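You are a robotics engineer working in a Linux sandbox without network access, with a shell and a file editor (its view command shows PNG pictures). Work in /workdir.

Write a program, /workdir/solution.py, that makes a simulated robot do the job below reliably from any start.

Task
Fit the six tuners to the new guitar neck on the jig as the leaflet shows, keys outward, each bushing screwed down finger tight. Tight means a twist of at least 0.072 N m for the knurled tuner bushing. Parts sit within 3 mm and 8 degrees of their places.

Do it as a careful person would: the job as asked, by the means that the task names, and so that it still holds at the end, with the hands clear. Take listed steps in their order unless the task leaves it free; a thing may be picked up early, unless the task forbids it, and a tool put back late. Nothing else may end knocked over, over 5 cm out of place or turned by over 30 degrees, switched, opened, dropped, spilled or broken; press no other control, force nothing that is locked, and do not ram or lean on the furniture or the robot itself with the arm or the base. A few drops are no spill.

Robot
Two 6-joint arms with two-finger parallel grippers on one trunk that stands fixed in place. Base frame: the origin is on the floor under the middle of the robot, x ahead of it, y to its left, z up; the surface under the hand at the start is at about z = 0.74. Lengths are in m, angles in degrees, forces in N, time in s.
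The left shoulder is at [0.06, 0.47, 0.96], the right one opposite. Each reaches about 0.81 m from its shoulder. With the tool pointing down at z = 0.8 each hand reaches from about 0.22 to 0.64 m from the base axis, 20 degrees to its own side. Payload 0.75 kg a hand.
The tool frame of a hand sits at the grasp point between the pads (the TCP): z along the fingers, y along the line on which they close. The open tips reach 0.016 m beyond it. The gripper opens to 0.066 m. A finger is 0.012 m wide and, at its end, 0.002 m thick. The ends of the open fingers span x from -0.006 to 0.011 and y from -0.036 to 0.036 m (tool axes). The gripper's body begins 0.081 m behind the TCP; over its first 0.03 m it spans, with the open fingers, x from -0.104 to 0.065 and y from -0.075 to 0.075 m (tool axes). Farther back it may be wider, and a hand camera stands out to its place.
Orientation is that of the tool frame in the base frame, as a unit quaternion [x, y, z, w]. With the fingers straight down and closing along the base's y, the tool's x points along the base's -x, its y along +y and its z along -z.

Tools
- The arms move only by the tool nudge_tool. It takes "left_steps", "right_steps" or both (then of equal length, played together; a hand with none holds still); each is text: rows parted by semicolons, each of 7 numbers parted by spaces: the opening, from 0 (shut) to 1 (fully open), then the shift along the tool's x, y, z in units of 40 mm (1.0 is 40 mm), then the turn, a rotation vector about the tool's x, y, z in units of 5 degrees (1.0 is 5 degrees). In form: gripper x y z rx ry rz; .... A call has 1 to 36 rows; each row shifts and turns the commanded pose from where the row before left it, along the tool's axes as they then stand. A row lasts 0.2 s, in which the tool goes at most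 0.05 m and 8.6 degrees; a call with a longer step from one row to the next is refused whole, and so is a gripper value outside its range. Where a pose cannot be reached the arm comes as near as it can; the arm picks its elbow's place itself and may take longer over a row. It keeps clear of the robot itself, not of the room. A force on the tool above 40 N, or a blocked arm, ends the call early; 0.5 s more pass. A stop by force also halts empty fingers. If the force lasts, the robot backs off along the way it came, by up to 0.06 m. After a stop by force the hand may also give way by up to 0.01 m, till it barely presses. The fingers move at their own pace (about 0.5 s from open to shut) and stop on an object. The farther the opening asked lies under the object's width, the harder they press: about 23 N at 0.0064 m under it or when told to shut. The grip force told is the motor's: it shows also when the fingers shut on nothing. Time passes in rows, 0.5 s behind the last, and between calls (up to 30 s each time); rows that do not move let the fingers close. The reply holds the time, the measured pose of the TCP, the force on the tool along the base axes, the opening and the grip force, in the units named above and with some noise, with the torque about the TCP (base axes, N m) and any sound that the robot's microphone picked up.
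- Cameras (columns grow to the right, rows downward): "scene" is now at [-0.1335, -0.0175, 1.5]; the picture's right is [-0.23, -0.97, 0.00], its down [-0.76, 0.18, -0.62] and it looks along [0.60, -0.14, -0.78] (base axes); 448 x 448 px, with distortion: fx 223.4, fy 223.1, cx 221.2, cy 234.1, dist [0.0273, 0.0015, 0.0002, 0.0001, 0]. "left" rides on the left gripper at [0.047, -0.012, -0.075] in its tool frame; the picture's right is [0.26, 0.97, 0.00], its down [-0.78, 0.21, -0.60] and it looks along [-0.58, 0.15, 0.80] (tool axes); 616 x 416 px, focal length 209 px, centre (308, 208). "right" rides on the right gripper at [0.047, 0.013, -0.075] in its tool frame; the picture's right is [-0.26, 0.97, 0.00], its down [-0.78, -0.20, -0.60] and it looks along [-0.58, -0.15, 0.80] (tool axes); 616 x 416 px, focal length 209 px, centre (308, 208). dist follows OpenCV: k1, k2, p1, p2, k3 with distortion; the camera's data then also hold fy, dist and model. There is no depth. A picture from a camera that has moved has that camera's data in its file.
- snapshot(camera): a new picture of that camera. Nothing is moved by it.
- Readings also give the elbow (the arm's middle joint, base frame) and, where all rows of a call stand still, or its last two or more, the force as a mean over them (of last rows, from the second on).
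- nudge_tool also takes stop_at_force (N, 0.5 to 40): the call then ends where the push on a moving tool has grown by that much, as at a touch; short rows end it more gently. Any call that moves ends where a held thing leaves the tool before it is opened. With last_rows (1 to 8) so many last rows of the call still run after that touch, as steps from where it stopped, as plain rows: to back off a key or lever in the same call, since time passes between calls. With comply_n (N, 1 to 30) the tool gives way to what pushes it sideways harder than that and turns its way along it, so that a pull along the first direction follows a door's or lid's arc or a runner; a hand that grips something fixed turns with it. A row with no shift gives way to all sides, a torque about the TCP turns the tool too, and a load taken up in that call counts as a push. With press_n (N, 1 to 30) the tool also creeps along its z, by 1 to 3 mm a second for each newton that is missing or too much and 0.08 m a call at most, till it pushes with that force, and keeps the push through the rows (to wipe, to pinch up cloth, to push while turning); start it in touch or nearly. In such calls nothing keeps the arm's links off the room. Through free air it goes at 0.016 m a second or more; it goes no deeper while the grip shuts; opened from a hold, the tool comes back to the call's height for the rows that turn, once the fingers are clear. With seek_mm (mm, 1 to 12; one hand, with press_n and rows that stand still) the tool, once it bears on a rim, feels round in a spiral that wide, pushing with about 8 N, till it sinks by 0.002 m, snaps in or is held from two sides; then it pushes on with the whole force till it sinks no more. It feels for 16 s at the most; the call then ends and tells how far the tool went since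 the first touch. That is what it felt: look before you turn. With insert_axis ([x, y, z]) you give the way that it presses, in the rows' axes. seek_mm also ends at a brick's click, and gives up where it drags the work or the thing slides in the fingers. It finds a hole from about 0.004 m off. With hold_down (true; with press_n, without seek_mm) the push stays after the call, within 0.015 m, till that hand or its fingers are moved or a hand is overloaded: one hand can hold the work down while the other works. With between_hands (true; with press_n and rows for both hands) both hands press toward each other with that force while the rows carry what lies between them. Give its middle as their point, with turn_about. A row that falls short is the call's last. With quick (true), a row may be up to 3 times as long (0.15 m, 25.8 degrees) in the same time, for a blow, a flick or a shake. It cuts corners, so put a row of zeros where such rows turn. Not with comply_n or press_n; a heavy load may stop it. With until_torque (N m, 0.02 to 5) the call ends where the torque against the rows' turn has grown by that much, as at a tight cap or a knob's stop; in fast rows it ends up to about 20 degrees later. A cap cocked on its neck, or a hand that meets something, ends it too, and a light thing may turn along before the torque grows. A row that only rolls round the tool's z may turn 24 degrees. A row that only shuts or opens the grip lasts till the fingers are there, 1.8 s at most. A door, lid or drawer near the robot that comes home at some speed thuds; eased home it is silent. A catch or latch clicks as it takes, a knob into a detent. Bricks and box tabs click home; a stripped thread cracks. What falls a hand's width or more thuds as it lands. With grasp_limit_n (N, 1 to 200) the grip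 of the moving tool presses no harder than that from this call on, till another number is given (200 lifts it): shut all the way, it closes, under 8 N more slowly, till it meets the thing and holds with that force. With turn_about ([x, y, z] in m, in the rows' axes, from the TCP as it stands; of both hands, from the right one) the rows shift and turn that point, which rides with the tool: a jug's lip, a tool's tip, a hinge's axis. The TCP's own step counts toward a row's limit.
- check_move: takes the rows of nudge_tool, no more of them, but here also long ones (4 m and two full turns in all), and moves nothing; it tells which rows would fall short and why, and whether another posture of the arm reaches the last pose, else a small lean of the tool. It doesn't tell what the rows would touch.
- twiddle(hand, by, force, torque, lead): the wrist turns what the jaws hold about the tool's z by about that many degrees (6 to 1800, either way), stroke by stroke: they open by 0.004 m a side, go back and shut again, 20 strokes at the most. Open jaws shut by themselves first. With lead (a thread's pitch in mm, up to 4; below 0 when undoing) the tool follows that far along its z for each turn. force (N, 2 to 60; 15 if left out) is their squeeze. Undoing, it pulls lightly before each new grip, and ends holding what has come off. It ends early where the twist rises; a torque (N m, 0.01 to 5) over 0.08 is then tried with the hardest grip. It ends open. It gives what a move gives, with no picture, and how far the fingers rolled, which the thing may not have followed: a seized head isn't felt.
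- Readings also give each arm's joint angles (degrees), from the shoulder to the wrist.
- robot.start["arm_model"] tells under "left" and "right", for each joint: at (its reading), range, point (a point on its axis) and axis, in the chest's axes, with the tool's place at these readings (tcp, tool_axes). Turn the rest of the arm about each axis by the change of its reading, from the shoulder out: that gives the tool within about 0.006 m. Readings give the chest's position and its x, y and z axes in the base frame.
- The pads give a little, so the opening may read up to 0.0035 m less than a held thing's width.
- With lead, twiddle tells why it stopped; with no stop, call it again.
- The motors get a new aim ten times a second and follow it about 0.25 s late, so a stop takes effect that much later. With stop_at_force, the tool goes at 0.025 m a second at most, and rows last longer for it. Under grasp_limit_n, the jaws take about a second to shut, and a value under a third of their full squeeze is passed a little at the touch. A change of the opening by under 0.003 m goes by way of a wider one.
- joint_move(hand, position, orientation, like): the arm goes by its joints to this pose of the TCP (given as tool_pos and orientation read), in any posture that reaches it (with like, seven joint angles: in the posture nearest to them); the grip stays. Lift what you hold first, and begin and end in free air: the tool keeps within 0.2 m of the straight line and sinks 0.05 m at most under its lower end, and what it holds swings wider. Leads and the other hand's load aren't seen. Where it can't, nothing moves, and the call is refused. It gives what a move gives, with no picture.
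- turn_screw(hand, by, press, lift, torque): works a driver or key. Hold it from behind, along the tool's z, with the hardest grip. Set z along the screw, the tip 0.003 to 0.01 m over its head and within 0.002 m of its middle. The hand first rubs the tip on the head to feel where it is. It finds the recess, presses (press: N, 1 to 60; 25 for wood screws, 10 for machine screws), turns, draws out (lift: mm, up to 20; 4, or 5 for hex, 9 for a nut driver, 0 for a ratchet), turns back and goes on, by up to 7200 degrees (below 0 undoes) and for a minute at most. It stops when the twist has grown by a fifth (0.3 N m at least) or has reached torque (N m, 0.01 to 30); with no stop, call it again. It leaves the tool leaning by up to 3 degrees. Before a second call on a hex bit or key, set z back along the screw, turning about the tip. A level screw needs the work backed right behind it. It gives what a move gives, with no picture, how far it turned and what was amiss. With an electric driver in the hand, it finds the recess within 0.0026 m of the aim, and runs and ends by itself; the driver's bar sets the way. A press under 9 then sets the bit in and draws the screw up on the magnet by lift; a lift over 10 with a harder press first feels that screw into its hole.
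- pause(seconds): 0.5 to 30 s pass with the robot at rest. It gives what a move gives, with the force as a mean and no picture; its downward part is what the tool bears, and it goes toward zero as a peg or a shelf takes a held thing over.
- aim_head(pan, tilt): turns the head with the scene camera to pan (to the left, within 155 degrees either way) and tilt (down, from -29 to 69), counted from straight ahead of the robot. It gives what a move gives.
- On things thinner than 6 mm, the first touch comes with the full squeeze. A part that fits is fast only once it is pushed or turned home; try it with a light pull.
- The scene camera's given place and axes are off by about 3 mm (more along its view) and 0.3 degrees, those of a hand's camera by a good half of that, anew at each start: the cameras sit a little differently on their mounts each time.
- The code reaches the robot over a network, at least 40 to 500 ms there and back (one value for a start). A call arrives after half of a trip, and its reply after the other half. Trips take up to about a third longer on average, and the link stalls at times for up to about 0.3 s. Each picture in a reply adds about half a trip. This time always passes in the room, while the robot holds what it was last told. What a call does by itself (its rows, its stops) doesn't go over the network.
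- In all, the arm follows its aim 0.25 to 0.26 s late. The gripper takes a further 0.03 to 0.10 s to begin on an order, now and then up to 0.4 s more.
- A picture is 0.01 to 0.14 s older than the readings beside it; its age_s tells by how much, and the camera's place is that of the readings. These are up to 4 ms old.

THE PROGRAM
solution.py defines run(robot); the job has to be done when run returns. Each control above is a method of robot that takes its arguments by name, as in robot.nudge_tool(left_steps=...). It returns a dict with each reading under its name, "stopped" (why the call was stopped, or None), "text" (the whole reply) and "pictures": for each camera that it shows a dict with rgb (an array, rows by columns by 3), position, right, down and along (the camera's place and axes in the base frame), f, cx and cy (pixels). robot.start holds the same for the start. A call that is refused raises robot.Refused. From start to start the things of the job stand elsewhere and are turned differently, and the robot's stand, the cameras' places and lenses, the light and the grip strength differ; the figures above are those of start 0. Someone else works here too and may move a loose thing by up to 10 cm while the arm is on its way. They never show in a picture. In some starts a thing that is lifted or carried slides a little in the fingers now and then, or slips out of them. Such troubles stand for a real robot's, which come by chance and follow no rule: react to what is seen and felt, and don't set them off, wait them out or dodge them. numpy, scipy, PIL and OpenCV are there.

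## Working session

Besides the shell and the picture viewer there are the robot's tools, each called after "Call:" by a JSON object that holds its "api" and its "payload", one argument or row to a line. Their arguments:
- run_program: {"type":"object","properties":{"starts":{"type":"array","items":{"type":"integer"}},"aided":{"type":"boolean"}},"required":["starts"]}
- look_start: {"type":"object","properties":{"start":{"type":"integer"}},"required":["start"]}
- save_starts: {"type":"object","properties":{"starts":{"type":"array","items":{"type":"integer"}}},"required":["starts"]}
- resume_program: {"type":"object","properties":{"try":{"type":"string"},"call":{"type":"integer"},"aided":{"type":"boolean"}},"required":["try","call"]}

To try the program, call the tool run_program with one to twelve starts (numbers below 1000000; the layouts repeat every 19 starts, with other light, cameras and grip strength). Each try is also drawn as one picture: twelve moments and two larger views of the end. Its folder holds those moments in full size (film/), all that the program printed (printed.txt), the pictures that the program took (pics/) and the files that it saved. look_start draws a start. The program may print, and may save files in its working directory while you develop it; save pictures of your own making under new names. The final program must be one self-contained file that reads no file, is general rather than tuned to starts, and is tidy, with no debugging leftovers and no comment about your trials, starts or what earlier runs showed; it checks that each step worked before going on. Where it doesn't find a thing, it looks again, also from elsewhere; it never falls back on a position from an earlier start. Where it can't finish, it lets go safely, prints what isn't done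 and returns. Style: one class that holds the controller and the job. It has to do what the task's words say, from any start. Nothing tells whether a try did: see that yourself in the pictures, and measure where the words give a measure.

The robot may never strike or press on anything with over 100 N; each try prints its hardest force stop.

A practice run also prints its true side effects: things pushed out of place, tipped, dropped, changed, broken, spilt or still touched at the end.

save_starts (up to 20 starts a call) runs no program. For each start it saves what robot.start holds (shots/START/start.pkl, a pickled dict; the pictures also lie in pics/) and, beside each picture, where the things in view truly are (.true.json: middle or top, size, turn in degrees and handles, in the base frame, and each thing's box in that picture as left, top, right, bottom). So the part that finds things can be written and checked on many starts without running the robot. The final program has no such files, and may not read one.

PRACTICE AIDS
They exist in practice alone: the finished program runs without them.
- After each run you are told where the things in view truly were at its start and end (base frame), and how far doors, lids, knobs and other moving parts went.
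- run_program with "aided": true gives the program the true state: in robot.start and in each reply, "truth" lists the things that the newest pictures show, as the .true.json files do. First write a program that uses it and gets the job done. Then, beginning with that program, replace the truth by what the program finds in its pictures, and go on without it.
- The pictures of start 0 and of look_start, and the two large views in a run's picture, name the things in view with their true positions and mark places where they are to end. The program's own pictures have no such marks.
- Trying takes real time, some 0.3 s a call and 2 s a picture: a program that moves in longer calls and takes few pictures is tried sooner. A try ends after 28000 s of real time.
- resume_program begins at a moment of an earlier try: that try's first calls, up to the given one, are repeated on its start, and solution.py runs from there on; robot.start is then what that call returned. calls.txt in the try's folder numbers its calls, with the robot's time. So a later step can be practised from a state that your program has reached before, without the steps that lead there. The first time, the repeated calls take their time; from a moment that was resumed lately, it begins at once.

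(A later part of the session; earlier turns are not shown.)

Call:
{"api": "run_program", "payload": {
  "starts": [76,79,80,82,83,85,88,89,90,91,92,93],
  "aided": true
}}

```text
start 76: the program ran to its end; ended at 2184 s after 977 calls; force stops 0; side effects: none; picture: runs/024_start76/film.png
truly, at the start (base frame, m): machine head tuner middle [0.489, 0.169, 0.772], turned 178.0 degrees; machine head tuner middle [0.64, 0.23, 0.76], turned -125.0 degrees; machine head tuner middle [0.295, -0.042, 0.76], turned 162.0 degrees; machine head tuner middle [0.413, 0.078, 0.772], turned -175.0 degrees; machine head tuner middle [0.469, -0.096, 0.76], turned -177.0 degrees; machine head tuner middle [0.305, 0.087, 0.76], turned -148.0 degrees; new guitar neck middle [0.391, -0.296, 0.781], turned -91.0 degrees; knurled tuner bushing middle [0.34, 0.263, 0.747], turned 8.0 degrees; knurled tuner bushing middle [0.391, 0.304, 0.748], turned -148.0 degrees; knurled tuner bushing middle [0.435, 0.238, 0.76], turned -23.0 degrees; knurled tuner bushing middle [0.319, 0.179, 0.748], turned -39.0 degrees; knurled tuner bushing middle [0.502, 0.285, 0.748], turned -179.0 degrees; knurled tuner bushing middle [0.449, 0.177, 0.76], turned 36.0 degrees; tuner board middle [0.475, 0.165, 0.749], turned -90.0 degrees; neck board middle [0.391, -0.319, 0.756], turned -91.0 degrees; tuner jig middle [0.545, -0.275, 0.759], turned -90.0 degrees
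truly, at the end (base frame, m): machine head tuner middle [0.507, -0.017, 0.781], turned 87.0 degrees; machine head tuner middle [0.582, -0.018, 0.781], turned -90.0 degrees; machine head tuner middle [0.582, -0.06, 0.781], turned -92.0 degrees; machine head tuner middle [0.507, -0.101, 0.781], turned 86.0 degrees; machine head tuner middle [0.582, -0.102, 0.781], turned -92.0 degrees; machine head tuner middle [0.507, -0.059, 0.781], turned 87.0 degrees; new guitar neck middle [0.545, -0.287, 0.781], turned -90.0 degrees; knurled tuner bushing middle [0.521, -0.101, 0.786], turned 118.0 degrees; knurled tuner bushing middle [0.521, -0.06, 0.786], turned -102.0 degrees; knurled tuner bushing middle [0.569, -0.101, 0.786], turned -88.0 degrees; knurled tuner bushing middle [0.569, -0.018, 0.786], turned -83.0 degrees; knurled tuner bushing middle [0.521, -0.017, 0.786], turned -171.0 degrees; knurled tuner bushing middle [0.569, -0.06, 0.786], turned 78.0 degrees; neck board middle [0.391, -0.319, 0.756], turned -91.0 degrees; tuner jig middle [0.545, -0.274, 0.759], turned -90.0 degrees; tuner board middle [0.475, 0.165, 0.749], turned -90.0 degrees
Mishap: the tuner has slipped out.
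Mishap: a bushing is not where it was.
Done: the six tuners are fitted and their bushings are tight.

start 79: the program ran to its end; ended at 2245 s after 1005 calls; force stops 0; side effects: none; picture: runs/024_start79/film.png
truly, at the start (base frame, m): machine head tuner middle [0.523, 0.297, 0.748], turned 99.0 degrees; machine head tuner middle [0.46, 0.013, 0.76], turned -161.0 degrees; machine head tuner middle [0.49, 0.121, 0.772], turned 46.0 degrees; machine head tuner middle [0.411, 0.319, 0.76], turned -41.0 degrees; machine head tuner middle [0.438, 0.274, 0.763], turned 92.0 degrees; machine head tuner middle [0.644, 0.183, 0.76], turned -106.0 degrees; new guitar neck middle [0.374, -0.316, 0.781], turned -89.0 degrees; knurled tuner bushing middle [0.407, 0.134, 0.76], turned 14.0 degrees; knurled tuner bushing middle [0.315, 0.155, 0.748], turned -175.0 degrees; knurled tuner bushing middle [0.293, -0.163, 0.748], turned -63.0 degrees; knurled tuner bushing middle [0.648, 0.092, 0.748], turned -54.0 degrees; knurled tuner bushing middle [0.428, 0.15, 0.76], turned -151.0 degrees; neck board middle [0.375, -0.338, 0.756], turned -89.0 degrees; tuner board middle [0.475, 0.165, 0.749], turned -90.0 degrees; tuner jig middle [0.545, -0.275, 0.759], turned -90.0 degrees
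truly, at the end (base frame, m): machine head tuner middle [0.503, -0.101, 0.781], turned 87.0 degrees; machine head tuner middle [0.578, -0.059, 0.781], turned -91.0 degrees; machine head tuner middle [0.578, -0.102, 0.781], turned -92.0 degrees; machine head tuner middle [0.503, -0.059, 0.781], turned 87.0 degrees; machine head tuner middle [0.577, -0.018, 0.781], turned -90.0 degrees; new guitar neck middle [0.542, -0.287, 0.781], turned -89.0 degrees; knurled tuner bushing middle [0.565, -0.101, 0.786], turned -3.0 degrees; knurled tuner bushing middle [0.564, -0.018, 0.786], turned 139.0 degrees; knurled tuner bushing middle [0.564, -0.059, 0.786], turned -139.0 degrees; knurled tuner bushing middle [0.516, -0.06, 0.786], turned -86.0 degrees; knurled tuner bushing middle [0.517, -0.102, 0.786], turned -165.0 degrees; neck board middle [0.375, -0.338, 0.756], turned -89.0 degrees; tuner jig middle [0.543, -0.274, 0.759], turned -89.0 degrees; tuner board middle [0.474, 0.165, 0.749], turned -90.0 degrees; yellow scrap tray middle [0.615, -0.682, 0.753], turned -90.0 degrees
Mishap: there is no way to take a tuner to its place.
Mishap: no tuner is within reach.
Mishap: there is no way to take a tuner to its place.
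Mishap: no tuner is within reach.
Done: the six tuners are fitted and their bushings are tight.

start 80: the program ran to its end; ended at 2555 s after 1408 calls; force stops 4, the hardest at 49 N; side effects: none; picture: runs/024_start80/film.png
truly, at the start (base frame, m): machine head tuner middle [0.375, 0.309, 0.765], turned -153.0 degrees; machine head tuner middle [0.362, 0.134, 0.76], turned 164.0 degrees; machine head tuner middle [0.396, 0.208, 0.772], turned -32.0 degrees; machine head tuner middle [0.423, 0.331, 0.76], turned 178.0 degrees; machine head tuner middle [0.687, 0.232, 0.76], turned -78.0 degrees; machine head tuner middle [0.543, 0.212, 0.772], turned 61.0 degrees; new guitar neck middle [0.452, -0.282, 0.781], turned -88.0 degrees; knurled tuner bushing middle [0.634, 0.287, 0.76], turned 82.0 degrees; knurled tuner bushing middle [0.51, 0.116, 0.748], turned 180.0 degrees; knurled tuner bushing middle [0.453, 0.237, 0.76], turned 32.0 degrees; knurled tuner bushing middle [0.428, 0.111, 0.748], turned 43.0 degrees; knurled tuner bushing middle [0.541, 0.287, 0.76], turned 72.0 degrees; knurled tuner bushing middle [0.668, 0.331, 0.748], turned -35.0 degrees; tuner board middle [0.525, 0.215, 0.749], turned -90.0 degrees; neck board middle [0.452, -0.305, 0.756], turned -88.0 degrees; tuner jig middle [0.595, -0.225, 0.759], turned -90.0 degrees
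truly, at the end (base frame, m): machine head tuner middle [0.628, -0.052, 0.781], turned -91.0 degrees; machine head tuner middle [0.553, -0.01, 0.781], turned 89.0 degrees; machine head tuner middle [0.553, -0.051, 0.781], turned 87.0 degrees; machine head tuner middle [0.552, 0.032, 0.781], turned 89.0 degrees; new guitar neck middle [0.593, -0.237, 0.781], turned -89.0 degrees; knurled tuner bushing middle [0.567, -0.052, 0.786], turned -85.0 degrees; knurled tuner bushing middle [0.615, -0.052, 0.786], turned -60.0 degrees; knurled tuner bushing middle [0.614, -0.01, 0.786], turned 5.0 degrees; knurled tuner bushing middle [0.566, -0.01, 0.786], turned 81.0 degrees; neck board middle [0.452, -0.305, 0.756], turned -88.0 degrees; tuner board middle [0.525, 0.215, 0.749], turned -90.0 degrees; tuner jig middle [0.593, -0.225, 0.759], turned -89.0 degrees
Mishap: the fingers missed a tuner.
Mishap: the fingers missed a tuner.
Done: the six tuners are fitted and their bushings are tight.

start 82: the program ran to its end; ended at 2294 s after 1239 calls; force stops 0; side effects: none; picture: runs/024_start82/film.png
truly, at the start (base frame, m): machine head tuner middle [0.374, 0.324, 0.76], turned 166.0 degrees; machine head tuner middle [0.468, 0.16, 0.772], turned -30.0 degrees; machine head tuner middle [0.658, 0.132, 0.772], turned -159.0 degrees; machine head tuner middle [0.659, 0.325, 0.76], turned -96.0 degrees; machine head tuner middle [0.648, 0.188, 0.772], turned 78.0 degrees; machine head tuner middle [0.44, 0.327, 0.76], turned 89.0 degrees; new guitar neck middle [0.428, -0.266, 0.781], turned -83.0 degrees; knurled tuner bushing middle [0.625, 0.246, 0.76], turned 78.0 degrees; knurled tuner bushing middle [0.532, 0.296, 0.76], turned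 -159.0 degrees; knurled tuner bushing middle [0.573, 0.239, 0.76], turned -60.0 degrees; knurled tuner bushing middle [0.484, 0.363, 0.748], turned 63.0 degrees; knurled tuner bushing middle [0.355, 0.238, 0.748], turned 2.0 degrees; knurled tuner bushing middle [0.359, 0.273, 0.747], turned -19.0 degrees; tuner board middle [0.525, 0.215, 0.749], turned -90.0 degrees; neck board middle [0.431, -0.288, 0.756], turned -83.0 degrees; tuner jig middle [0.595, -0.225, 0.759], turned -90.0 degrees
truly, at the end (base frame, m): new guitar neck middle [0.594, -0.237, 0.781], turned -90.0 degrees; knurled tuner bushing middle [0.569, -0.052, 0.786], turned 110.0 degrees; neck board middle [0.431, -0.288, 0.756], turned -83.0 degrees; tuner board middle [0.525, 0.215, 0.749], turned -90.0 degrees; tuner jig middle [0.594, -0.225, 0.759], turned -90.0 degrees
Done: the six tuners are fitted and their bushings are tight.

start 83: the program ran to its end; ended at 2166 s after 1163 calls; force stops 0; side effects: none; picture: runs/024_start83/film.png
truly, at the start (base frame, m): machine head tuner middle [0.267, 0.084, 0.76], turned 22.0 degrees; machine head tuner middle [0.589, 0.028, 0.76], turned -69.0 degrees; machine head tuner middle [0.485, 0.063, 0.772], turned -133.0 degrees; machine head tuner middle [0.504, 0.266, 0.76], turned 75.0 degrees; machine head tuner middle [0.565, 0.237, 0.76], turned 92.0 degrees; machine head tuner middle [0.278, 0.258, 0.76], turned 3.0 degrees; new guitar neck middle [0.34, -0.323, 0.781], turned -93.0 degrees; knurled tuner bushing middle [0.539, 0.072, 0.76], turned -8.0 degrees; knurled tuner bushing middle [0.319, 0.029, 0.76], turned -15.0 degrees; knurled tuner bushing middle [0.416, 0.047, 0.76], turned 56.0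 degrees; knurled tuner bushing middle [0.317, 0.239, 0.747], turned -51.0 degrees; knurled tuner bushing middle [0.28, 0.194, 0.748], turned 53.0 degrees; knurled tuner bushing middle [0.407, 0.236, 0.747], turned 47.0 degrees; tuner jig middle [0.495, -0.325, 0.759], turned -90.0 degrees; neck board middle [0.339, -0.346, 0.756], turned -93.0 degrees; tuner leaflet middle [0.733, -0.257, 0.873], turned -105.0 degrees
truly, at the end (base frame, m): machine head tuner middle [0.522, -0.067, 0.781], turned -92.0 degrees; machine head tuner middle [0.448, -0.109, 0.781], turned 88.0 degrees; machine head tuner middle [0.447, -0.067, 0.781], turned 88.0 degrees; machine head tuner middle [0.449, -0.151, 0.781], turned 88.0 degrees; new guitar neck middle [0.491, -0.337, 0.781], turned -89.0 degrees; knurled tuner bushing middle [0.509, -0.067, 0.786], turned -46.0 degrees; knurled tuner bushing middle [0.462, -0.11, 0.786], turned 173.0 degrees; knurled tuner bushing middle [0.461, -0.068, 0.786], turned 175.0 degrees; knurled tuner bushing middle [0.462, -0.152, 0.786], turned 153.0 degrees; neck board middle [0.339, -0.346, 0.756], turned -93.0 degrees; tuner jig middle [0.491, -0.324, 0.759], turned -89.0 degrees; yellow scrap tray middle [0.565, -0.732, 0.753], turned -90.0 degrees; blue mini plug middle [0.674, -0.552, 0.745], turned 90.0 degrees
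Mishap: the robot refused a move: it found no way there; nothing moved.
Done: the six tuners are fitted and their bushings are tight.

start 85: the program did not end by itself; ended at 19930 s after 6423 calls; force stops 1, the hardest at 40 N; side effects: none; picture: runs/024_start85/film.png
truly, at the start (base frame, m): machine head tuner middle [0.416, 0.184, 0.747], turned -100.0 degrees; machine head tuner middle [0.426, 0.363, 0.772], turned 104.0 degrees; machine head tuner middle [0.344, 0.293, 0.76], turned -167.0 degrees; machine head tuner middle [0.677, 0.266, 0.765], turned 136.0 degrees; machine head tuner middle [0.478, 0.209, 0.76], turned -76.0 degrees; machine head tuner middle [0.703, 0.345, 0.76], turned -25.0 degrees; new guitar neck middle [0.454, -0.171, 0.781], turned -90.0 degrees; knurled tuner bushing middle [0.384, 0.411, 0.747], turned 45.0 degrees; knurled tuner bushing middle [0.365, 0.108, 0.748], turned 116.0 degrees; knurled tuner bushing middle [0.34, 0.233, 0.748], turned -136.0 degrees; knurled tuner bushing middle [0.438, 0.457, 0.748], turned -46.0 degrees; knurled tuner bushing middle [0.655, 0.421, 0.747], turned 173.0 degrees; tuner board middle [0.525, 0.315, 0.749], turned -90.0 degrees; neck board middle [0.454, -0.193, 0.756], turned -90.0 degrees; tuner jig middle [0.595, -0.125, 0.759], turned -90.0 degrees
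truly, at the end (base frame, m): machine head tuner middle [0.557, 0.046, 0.781], turned 90.0 degrees; machine head tuner middle [0.632, 0.129, 0.781], turned -90.0 degrees; new guitar neck middle [0.595, -0.14, 0.781], turned -90.0 degrees; red mini plug middle [0.774, 0.382, 0.745], turned 90.0 degrees; red mini plug middle [0.774, 0.418, 0.745], turned 90.0 degrees; red mini plug middle [0.774, 0.348, 0.745], turned 90.0 degrees; red mini plug middle [0.774, 0.452, 0.745], turned 90.0 degrees; red mini plug middle [0.774, 0.312, 0.745], turned 90.0 degrees; red mini plug middle [0.774, 0.488, 0.745], turned 90.0 degrees; red harness lead middle [0.849, 0.401, 0.742]; red harness lead middle [0.849, 0.331, 0.742]; tuner board middle [0.525, 0.315, 0.749], turned -90.0 degrees; neck board middle [0.454, -0.193, 0.756], turned -90.0 degrees; tuner leaflet middle [0.808, -0.018, 0.873], turned -82.0 degrees; yellow scrap tray middle [0.665, -0.532, 0.753], turned -90.0 degrees
Mishap: a bushing does not sit in its place.
Mishap: a bushing is not where it was.
Mishap: a bushing does not sit in its place.
Mishap: no bushing is within reach.
Mishap: no bushing is within reach.
Mishap: no bushing is within reach.
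Mishap: no bushing is within reach.
Mishap: no bushing is within reach.
Mishap: a bushing does not sit in its place.
Mishap: no bushing is within reach.
Mishap: no bushing is within reach.
Mishap: no bushing is within reach.
Mishap: no bushing is within reach.
Mishap: no bushing is within reach.
Mishap: no bushing is within reach.
Mishap: no bushing is within reach.
Mishap: no bushing is within reach.
Mishap: no bushing is within reach.
Mishap: no bushing is within reach.
Mishap: no bushing is within reach.
Mishap: no bushing is within reach.
Mishap: no bushing is within reach.
Mishap: no bushing is within reach.

start 88: the program ran to its end; ended at 1661 s after 924 calls; force stops 0; side effects: none; picture: runs/024_start88/film.png
truly, at the start (base frame, m): machine head tuner middle [0.461, 0.264, 0.772], turned 93.0 degrees; machine head tuner middle [0.325, 0.404, 0.76], turned -50.0 degrees; machine head tuner middle [0.476, 0.341, 0.772], turned -73.0 degrees; machine head tuner middle [0.641, 0.331, 0.76], turned -124.0 degrees; machine head tuner middle [0.34, 0.196, 0.772], turned 42.0 degrees; machine head tuner middle [0.545, 0.294, 0.772], turned 118.0 degrees; new guitar neck middle [0.386, -0.186, 0.781], turned -91.0 degrees; knurled tuner bushing middle [0.513, 0.224, 0.76], turned -102.0 degrees; knurled tuner bushing middle [0.606, 0.378, 0.748], turned 156.0 degrees; knurled tuner bushing middle [0.462, -0.011, 0.748], turned -81.0 degrees; knurled tuner bushing middle [0.348, 0.383, 0.747], turned -104.0 degrees; knurled tuner bushing middle [0.405, 0.392, 0.748], turned 117.0 degrees; knurled tuner bushing middle [0.296, -0.016, 0.748], turned 7.0 degrees; neck board middle [0.385, -0.208, 0.756], turned -91.0 degrees; tuner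 jig middle [0.545, -0.175, 0.759], turned -90.0 degrees; tuner board middle [0.475, 0.265, 0.749], turned -90.0 degrees
truly, at the end (base frame, m): machine head tuner middle [0.507, 0.04, 0.781], turned 88.0 degrees; machine head tuner middle [0.507, -0.002, 0.781], turned 86.0 degrees; machine head tuner middle [0.582, -0.002, 0.781], turned -91.0 degrees; machine head tuner middle [0.581, 0.081, 0.781], turned -91.0 degrees; machine head tuner middle [0.581, 0.039, 0.781], turned -92.0 degrees; machine head tuner middle [0.506, 0.082, 0.781], turned 88.0 degrees; new guitar neck middle [0.544, -0.188, 0.781], turned -90.0 degrees; knurled tuner bushing middle [0.568, 0.04, 0.786], turned -178.0 degrees; knurled tuner bushing middle [0.568, 0.081, 0.786], turned 145.0 degrees; knurled tuner bushing middle [0.52, 0.039, 0.786], turned -137.0 degrees; knurled tuner bushing middle [0.52, -0.002, 0.786], turned -111.0 degrees; knurled tuner bushing middle [0.52, 0.081, 0.786], turned 14.0 degrees; knurled tuner bushing middle [0.568, -0.002, 0.786], turned -83.0 degrees; neck board middle [0.385, -0.208, 0.756], turned -91.0 degrees; tuner board middle [0.475, 0.265, 0.749], turned -90.0 degrees; yellow scrap tray middle [0.615, -0.582, 0.753], turned -90.0 degrees
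Done: the six tuners are fitted and their bushings are tight.

start 89: the program ran to its end; ended at 2163 s after 959 calls; force stops 0; side effects: none; picture: runs/024_start89/film.png
truly, at the start (base frame, m): machine head tuner middle [0.393, 0.31, 0.76], turned 53.0 degrees; machine head tuner middle [0.314, 0.203, 0.764], turned 126.0 degrees; machine head tuner middle [0.633, 0.111, 0.764], turned -130.0 degrees; machine head tuner middle [0.475, 0.217, 0.772], turned -60.0 degrees; machine head tuner middle [0.515, 0.281, 0.76], turned 135.0 degrees; machine head tuner middle [0.611, 0.298, 0.751], turned 52.0 degrees; new guitar neck middle [0.38, -0.287, 0.781], turned -90.0 degrees; knurled tuner bushing middle [0.464, 0.172, 0.76], turned 35.0 degrees; knurled tuner bushing middle [0.313, 0.001, 0.748], turned -30.0 degrees; knurled tuner bushing middle [0.456, 0.026, 0.748], turned -33.0 degrees; knurled tuner bushing middle [0.533, 0.151, 0.76], turned -171.0 degrees; knurled tuner bushing middle [0.456, -0.053, 0.748], turned 159.0 degrees; knurled tuner bushing middle [0.309, 0.1, 0.747], turned -99.0 degrees; tuner board middle [0.474, 0.166, 0.749], turned -88.0 degrees; neck board middle [0.38, -0.31, 0.756], turned -90.0 degrees; tuner jig middle [0.545, -0.275, 0.759], turned -90.0 degrees
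truly, at the end (base frame, m): machine head tuner middle [0.579, -0.06, 0.781], turned -93.0 degrees; machine head tuner middle [0.578, -0.018, 0.781], turned -92.0 degrees; machine head tuner middle [0.504, -0.101, 0.781], turned 87.0 degrees; machine head tuner middle [0.579, -0.102, 0.781], turned -93.0 degrees; machine head tuner middle [0.503, -0.017, 0.781], turned 87.0 degrees; machine head tuner middle [0.504, -0.059, 0.781], turned 87.0 degrees; new guitar neck middle [0.543, -0.288, 0.781], turned -89.0 degrees; knurled tuner bushing middle [0.517, -0.06, 0.786], turned -50.0 degrees; knurled tuner bushing middle [0.565, -0.06, 0.786], turned -96.0 degrees; knurled tuner bushing middle [0.565, -0.018, 0.786], turned -37.0 degrees; knurled tuner bushing middle [0.517, -0.018, 0.786], turned 124.0 degrees; knurled tuner bushing middle [0.566, -0.102, 0.786], turned 168.0 degrees; neck board middle [0.38, -0.31, 0.756], turned -90.0 degrees; tuner jig middle [0.543, -0.275, 0.759], turned -89.0 degrees; tuner board middle [0.474, 0.166, 0.749], turned -88.0 degrees; yellow scrap tray middle [0.615, -0.682, 0.753], turned -90.0 degrees
Done: the six tuners are fitted and their bushings are tight.

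start 90: the program ran to its end; ended at 2283 s after 1065 calls; force stops 0; side effects: none; picture: runs/024_start90/film.png
truly, at the start (base frame, m): machine head tuner middle [0.544, 0.409, 0.76], turned -154.0 degrees; machine head tuner middle [0.624, 0.335, 0.772], turned -76.0 degrees; machine head tuner middle [0.455, 0.205, 0.772], turned -122.0 degrees; machine head tuner middle [0.563, 0.157, 0.763], turned 80.0 degrees; machine head tuner middle [0.412, 0.319, 0.772], turned -65.0 degrees; machine head tuner middle [0.447, 0.402, 0.76], turned -24.0 degrees; new guitar neck middle [0.459, -0.268, 0.781], turned -93.0 degrees; knurled tuner bushing middle [0.515, 0.316, 0.76], turned 139.0 degrees; knurled tuner bushing middle [0.636, 0.184, 0.76], turned 119.0 degrees; knurled tuner bushing middle [0.625, 0.376, 0.748], turned -74.0 degrees; knurled tuner bushing middle [0.382, 0.376, 0.748], turned 179.0 degrees; knurled tuner bushing middle [0.346, 0.249, 0.748], turned 98.0 degrees; tuner board middle [0.525, 0.265, 0.749], turned -90.0 degrees; neck board middle [0.457, -0.29, 0.756], turned -93.0 degrees; tuner jig middle [0.595, -0.175, 0.759], turned -90.0 degrees
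truly, at the end (base frame, m): machine head tuner middle [0.631, 0.04, 0.781], turned -92.0 degrees; machine head tuner middle [0.557, -0.001, 0.781], turned 87.0 degrees; machine head tuner middle [0.631, 0.082, 0.781], turned -91.0 degrees; machine head tuner middle [0.556, 0.041, 0.781], turned 87.0 degrees; machine head tuner middle [0.556, 0.083, 0.781], turned 87.0 degrees; machine head tuner middle [0.631, -0.002, 0.781], turned -93.0 degrees; new guitar neck middle [0.594, -0.187, 0.781], turned -90.0 degrees; knurled tuner bushing middle [0.618, -0.002, 0.786], turned 46.0 degrees; knurled tuner bushing middle [0.618, 0.082, 0.786], turned 96.0 degrees; knurled tuner bushing middle [0.57, 0.082, 0.786], turned -85.0 degrees; knurled tuner bushing middle [0.618, 0.04, 0.786], turned 51.0 degrees; knurled tuner bushing middle [0.57, -0.002, 0.786], turned 47.0 degrees; knurled tuner bushing middle [0.57, 0.04, 0.786], turned 0.0 degrees; neck board middle [0.457, -0.29, 0.756], turned -93.0 degrees; tuner board middle [0.525, 0.265, 0.749], turned -90.0 degrees
Mishap: a bushing is not where it was.
Done: the six tuners are fitted and their bushings are tight.

start 91: the program ran to its end; ended at 2795 s after 1251 calls; force stops 0; side effects: none; picture: runs/024_start91/film.png
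truly, at the start (base frame, m): machine head tuner middle [0.42, 0.294, 0.747], turned -72.0 degrees; machine head tuner middle [0.634, 0.102, 0.76], turned 13.0 degrees; machine head tuner middle [0.347, 0.2, 0.772], turned -24.0 degrees; machine head tuner middle [0.557, 0.187, 0.772], turned 96.0 degrees; machine head tuner middle [0.639, 0.178, 0.76], turned -103.0 degrees; machine head tuner middle [0.537, 0.056, 0.763], turned 87.0 degrees; new guitar neck middle [0.393, -0.353, 0.781], turned -93.0 degrees; knurled tuner bushing middle [0.467, 0.266, 0.747], turned -179.0 degrees; knurled tuner bushing middle [0.375, 0.078, 0.76], turned -141.0 degrees; knurled tuner bushing middle [0.41, 0.061, 0.748], turned 55.0 degrees; knurled tuner bushing middle [0.31, 0.082, 0.748], turned 16.0 degrees; tuner jig middle [0.545, -0.275, 0.759], turned -90.0 degrees; neck board middle [0.392, -0.375, 0.756], turned -93.0 degrees; tuner board middle [0.475, 0.165, 0.749], turned -90.0 degrees
truly, at the end (base frame, m): machine head tuner middle [0.507, -0.101, 0.781], turned 87.0 degrees; machine head tuner middle [0.507, -0.059, 0.781], turned 87.0 degrees; machine head tuner middle [0.582, -0.06, 0.781], turned -92.0 degrees; machine head tuner middle [0.582, -0.102, 0.781], turned -91.0 degrees; machine head tuner middle [0.581, -0.018, 0.781], turned -91.0 degrees; machine head tuner middle [0.506, -0.017, 0.781], turned 87.0 degrees; new guitar neck middle [0.545, -0.287, 0.781], turned -90.0 degrees; knurled tuner bushing middle [0.52, -0.102, 0.786], turned -52.0 degrees; knurled tuner bushing middle [0.52, -0.06, 0.786], turned -90.0 degrees; knurled tuner bushing middle [0.568, -0.018, 0.786], turned -147.0 degrees; knurled tuner bushing middle [0.52, -0.018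, 0.786], turned 133.0 degrees; knurled tuner bushing middle [0.568, -0.101, 0.786], turned -3.0 degrees; knurled tuner bushing middle [0.568, -0.06, 0.786], turned -26.0 degrees; neck board middle [0.392, -0.375, 0.756], turned -93.0 degrees; tuner jig middle [0.545, -0.275, 0.759], turned -90.0 degrees; tuner board middle [0.475, 0.165, 0.749], turned -90.0 degrees
Mishap: the neck is not seen in the fingers.
Mishap: a bushing is not where it was.
Done: the six tuners are fitted and their bushings are tight.

start 92: the program ran to its end; ended at 2600 s after 1311 calls; force stops 0; side effects: none; picture: runs/024_start92/film.png
truly, at the start (base frame, m): machine head tuner middle [0.509, 0.216, 0.772], turned 173.0 degrees; machine head tuner middle [0.616, 0.261, 0.772], turned 171.0 degrees; machine head tuner middle [0.546, 0.36, 0.76], turned -64.0 degrees; machine head tuner middle [0.371, 0.164, 0.751], turned 152.0 degrees; machine head tuner middle [0.468, 0.354, 0.76], turned -174.0 degrees; machine head tuner middle [0.662, 0.186, 0.772], turned -67.0 degrees; new guitar neck middle [0.427, -0.251, 0.781], turned -90.0 degrees; knurled tuner bushing middle [0.439, 0.323, 0.747], turned 79.0 degrees; knurled tuner bushing middle [0.502, -0.082, 0.748], turned -150.0 degrees; knurled tuner bushing middle [0.512, 0.057, 0.748], turned 162.0 degrees; knurled tuner bushing middle [0.355, 0.033, 0.748], turned -43.0 degrees; knurled tuner bushing middle [0.582, 0.314, 0.748], turned -27.0 degrees; knurled tuner bushing middle [0.656, 0.257, 0.76], turned -95.0 degrees; tuner board middle [0.55, 0.209, 0.749], turned -86.0 degrees; neck board middle [0.427, -0.274, 0.756], turned -90.0 degrees; tuner jig middle [0.595, -0.225, 0.759],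 turned -90.0 degrees
truly, at the end (base frame, m): machine head tuner middle [0.628, -0.053, 0.781], turned -92.0 degrees; machine head tuner middle [0.552, 0.032, 0.781], turned 88.0 degrees; machine head tuner middle [0.553, -0.011, 0.781], turned 89.0 degrees; machine head tuner middle [0.554, -0.053, 0.781], turned 91.0 degrees; machine head tuner middle [0.628, -0.011, 0.781], turned -92.0 degrees; machine head tuner middle [0.627, 0.031, 0.781], turned -91.0 degrees; new guitar neck middle [0.593, -0.238, 0.781], turned -89.0 degrees; knurled tuner bushing middle [0.615, -0.052, 0.786], turned 119.0 degrees; knurled tuner bushing middle [0.566, 0.031, 0.786], turned 165.0 degrees; knurled tuner bushing middle [0.614, -0.01, 0.786], turned 42.0 degrees; knurled tuner bushing middle [0.566, -0.011, 0.786], turned -23.0 degrees; knurled tuner bushing middle [0.614, 0.032, 0.786], turned -86.0 degrees; neck board middle [0.427, -0.274, 0.756], turned -90.0 degrees; tuner board middle [0.55, 0.209, 0.749], turned -86.0 degrees; tuner jig middle [0.593, -0.226, 0.759], turned -89.0 degrees
Mishap: the tuner has slipped out.
Mishap: a bushing does not go in.
Mishap: a bushing is not where it was.
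Mishap: a bushing does not sit in its place.
Mishap: no bushing is within reach.
Mishap: no bushing is within reach.
Mishap: no bushing is within reach.
Mishap: no bushing is within reach.
Mishap: no bushing is within reach.
Mishap: no bushing is within reach.
Mishap: no bushing is within reach.
Mishap: no bushing is within reach.
Mishap: no bushing is within reach.
Mishap: no bushing is within reach.
Mishap: no bushing is within reach.
Not finished: 6 tuners fitted, 1 necks laid, 5 bushings put on, 5 bushings tight

start 93: the program ran to its end; ended at 1884 s after 972 calls; force stops 0; side effects: none; picture: runs/024_start93/film.png
truly, at the start (base frame, m): machine head tuner middle [0.302, 0.17, 0.76], turned -20.0 degrees; machine head tuner middle [0.304, 0.232, 0.751], turned 59.0 degrees; machine head tuner middle [0.643, 0.171, 0.76], turned 154.0 degrees; machine head tuner middle [0.454, 0.314, 0.766], turned 134.0 degrees; machine head tuner middle [0.528, 0.313, 0.766], turned -128.0 degrees; machine head tuner middle [0.357, 0.353, 0.76], turned -168.0 degrees; new guitar neck middle [0.412, -0.304, 0.781], turned -89.0 degrees; knurled tuner bushing middle [0.301, 0.058, 0.748], turned -135.0 degrees; knurled tuner bushing middle [0.46, 0.203, 0.76], turned -52.0 degrees; knurled tuner bushing middle [0.45, 0.127, 0.76], turned -90.0 degrees; knurled tuner bushing middle [0.593, 0.114, 0.748], turned 107.0 degrees; knurled tuner bushing middle [0.549, 0.169, 0.76], turned 119.0 degrees; knurled tuner bushing middle [0.483, 0.111, 0.748], turned 180.0 degrees; tuner board middle [0.475, 0.215, 0.749], turned -90.0 degrees; neck board middle [0.412, -0.326, 0.756], turned -89.0 degrees; tuner jig middle [0.545, -0.225, 0.759],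 turned -90.0 degrees
truly, at the end (base frame, m): machine head tuner middle [0.586, 0.032, 0.781], turned -91.0 degrees; machine head tuner middle [0.511, -0.051, 0.781], turned 88.0 degrees; machine head tuner middle [0.511, -0.009, 0.781], turned 87.0 degrees; machine head tuner middle [0.511, 0.033, 0.781], turned 87.0 degrees; machine head tuner middle [0.586, -0.052, 0.781], turned -91.0 degrees; machine head tuner middle [0.586, -0.011, 0.781], turned -92.0 degrees; new guitar neck middle [0.547, -0.238, 0.781], turned -90.0 degrees; knurled tuner bushing middle [0.572, -0.01, 0.786], turned -137.0 degrees; knurled tuner bushing middle [0.524, 0.032, 0.786], turned -106.0 degrees; knurled tuner bushing middle [0.572, -0.052, 0.786], turned -138.0 degrees; knurled tuner bushing middle [0.524, -0.052, 0.786], turned 124.0 degrees; knurled tuner bushing middle [0.572, 0.032, 0.786], turned 56.0 degrees; knurled tuner bushing middle [0.524, -0.01, 0.786], turned -163.0 degrees; neck board middle [0.412, -0.326, 0.756], turned -89.0 degrees; tuner board middle [0.475, 0.215, 0.749], turned -90.0 degrees; tuner jig middle [0.547, -0.225, 0.759], turned -90.0 degrees
Done: the six tuners are fitted and their bushings are tight.
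```

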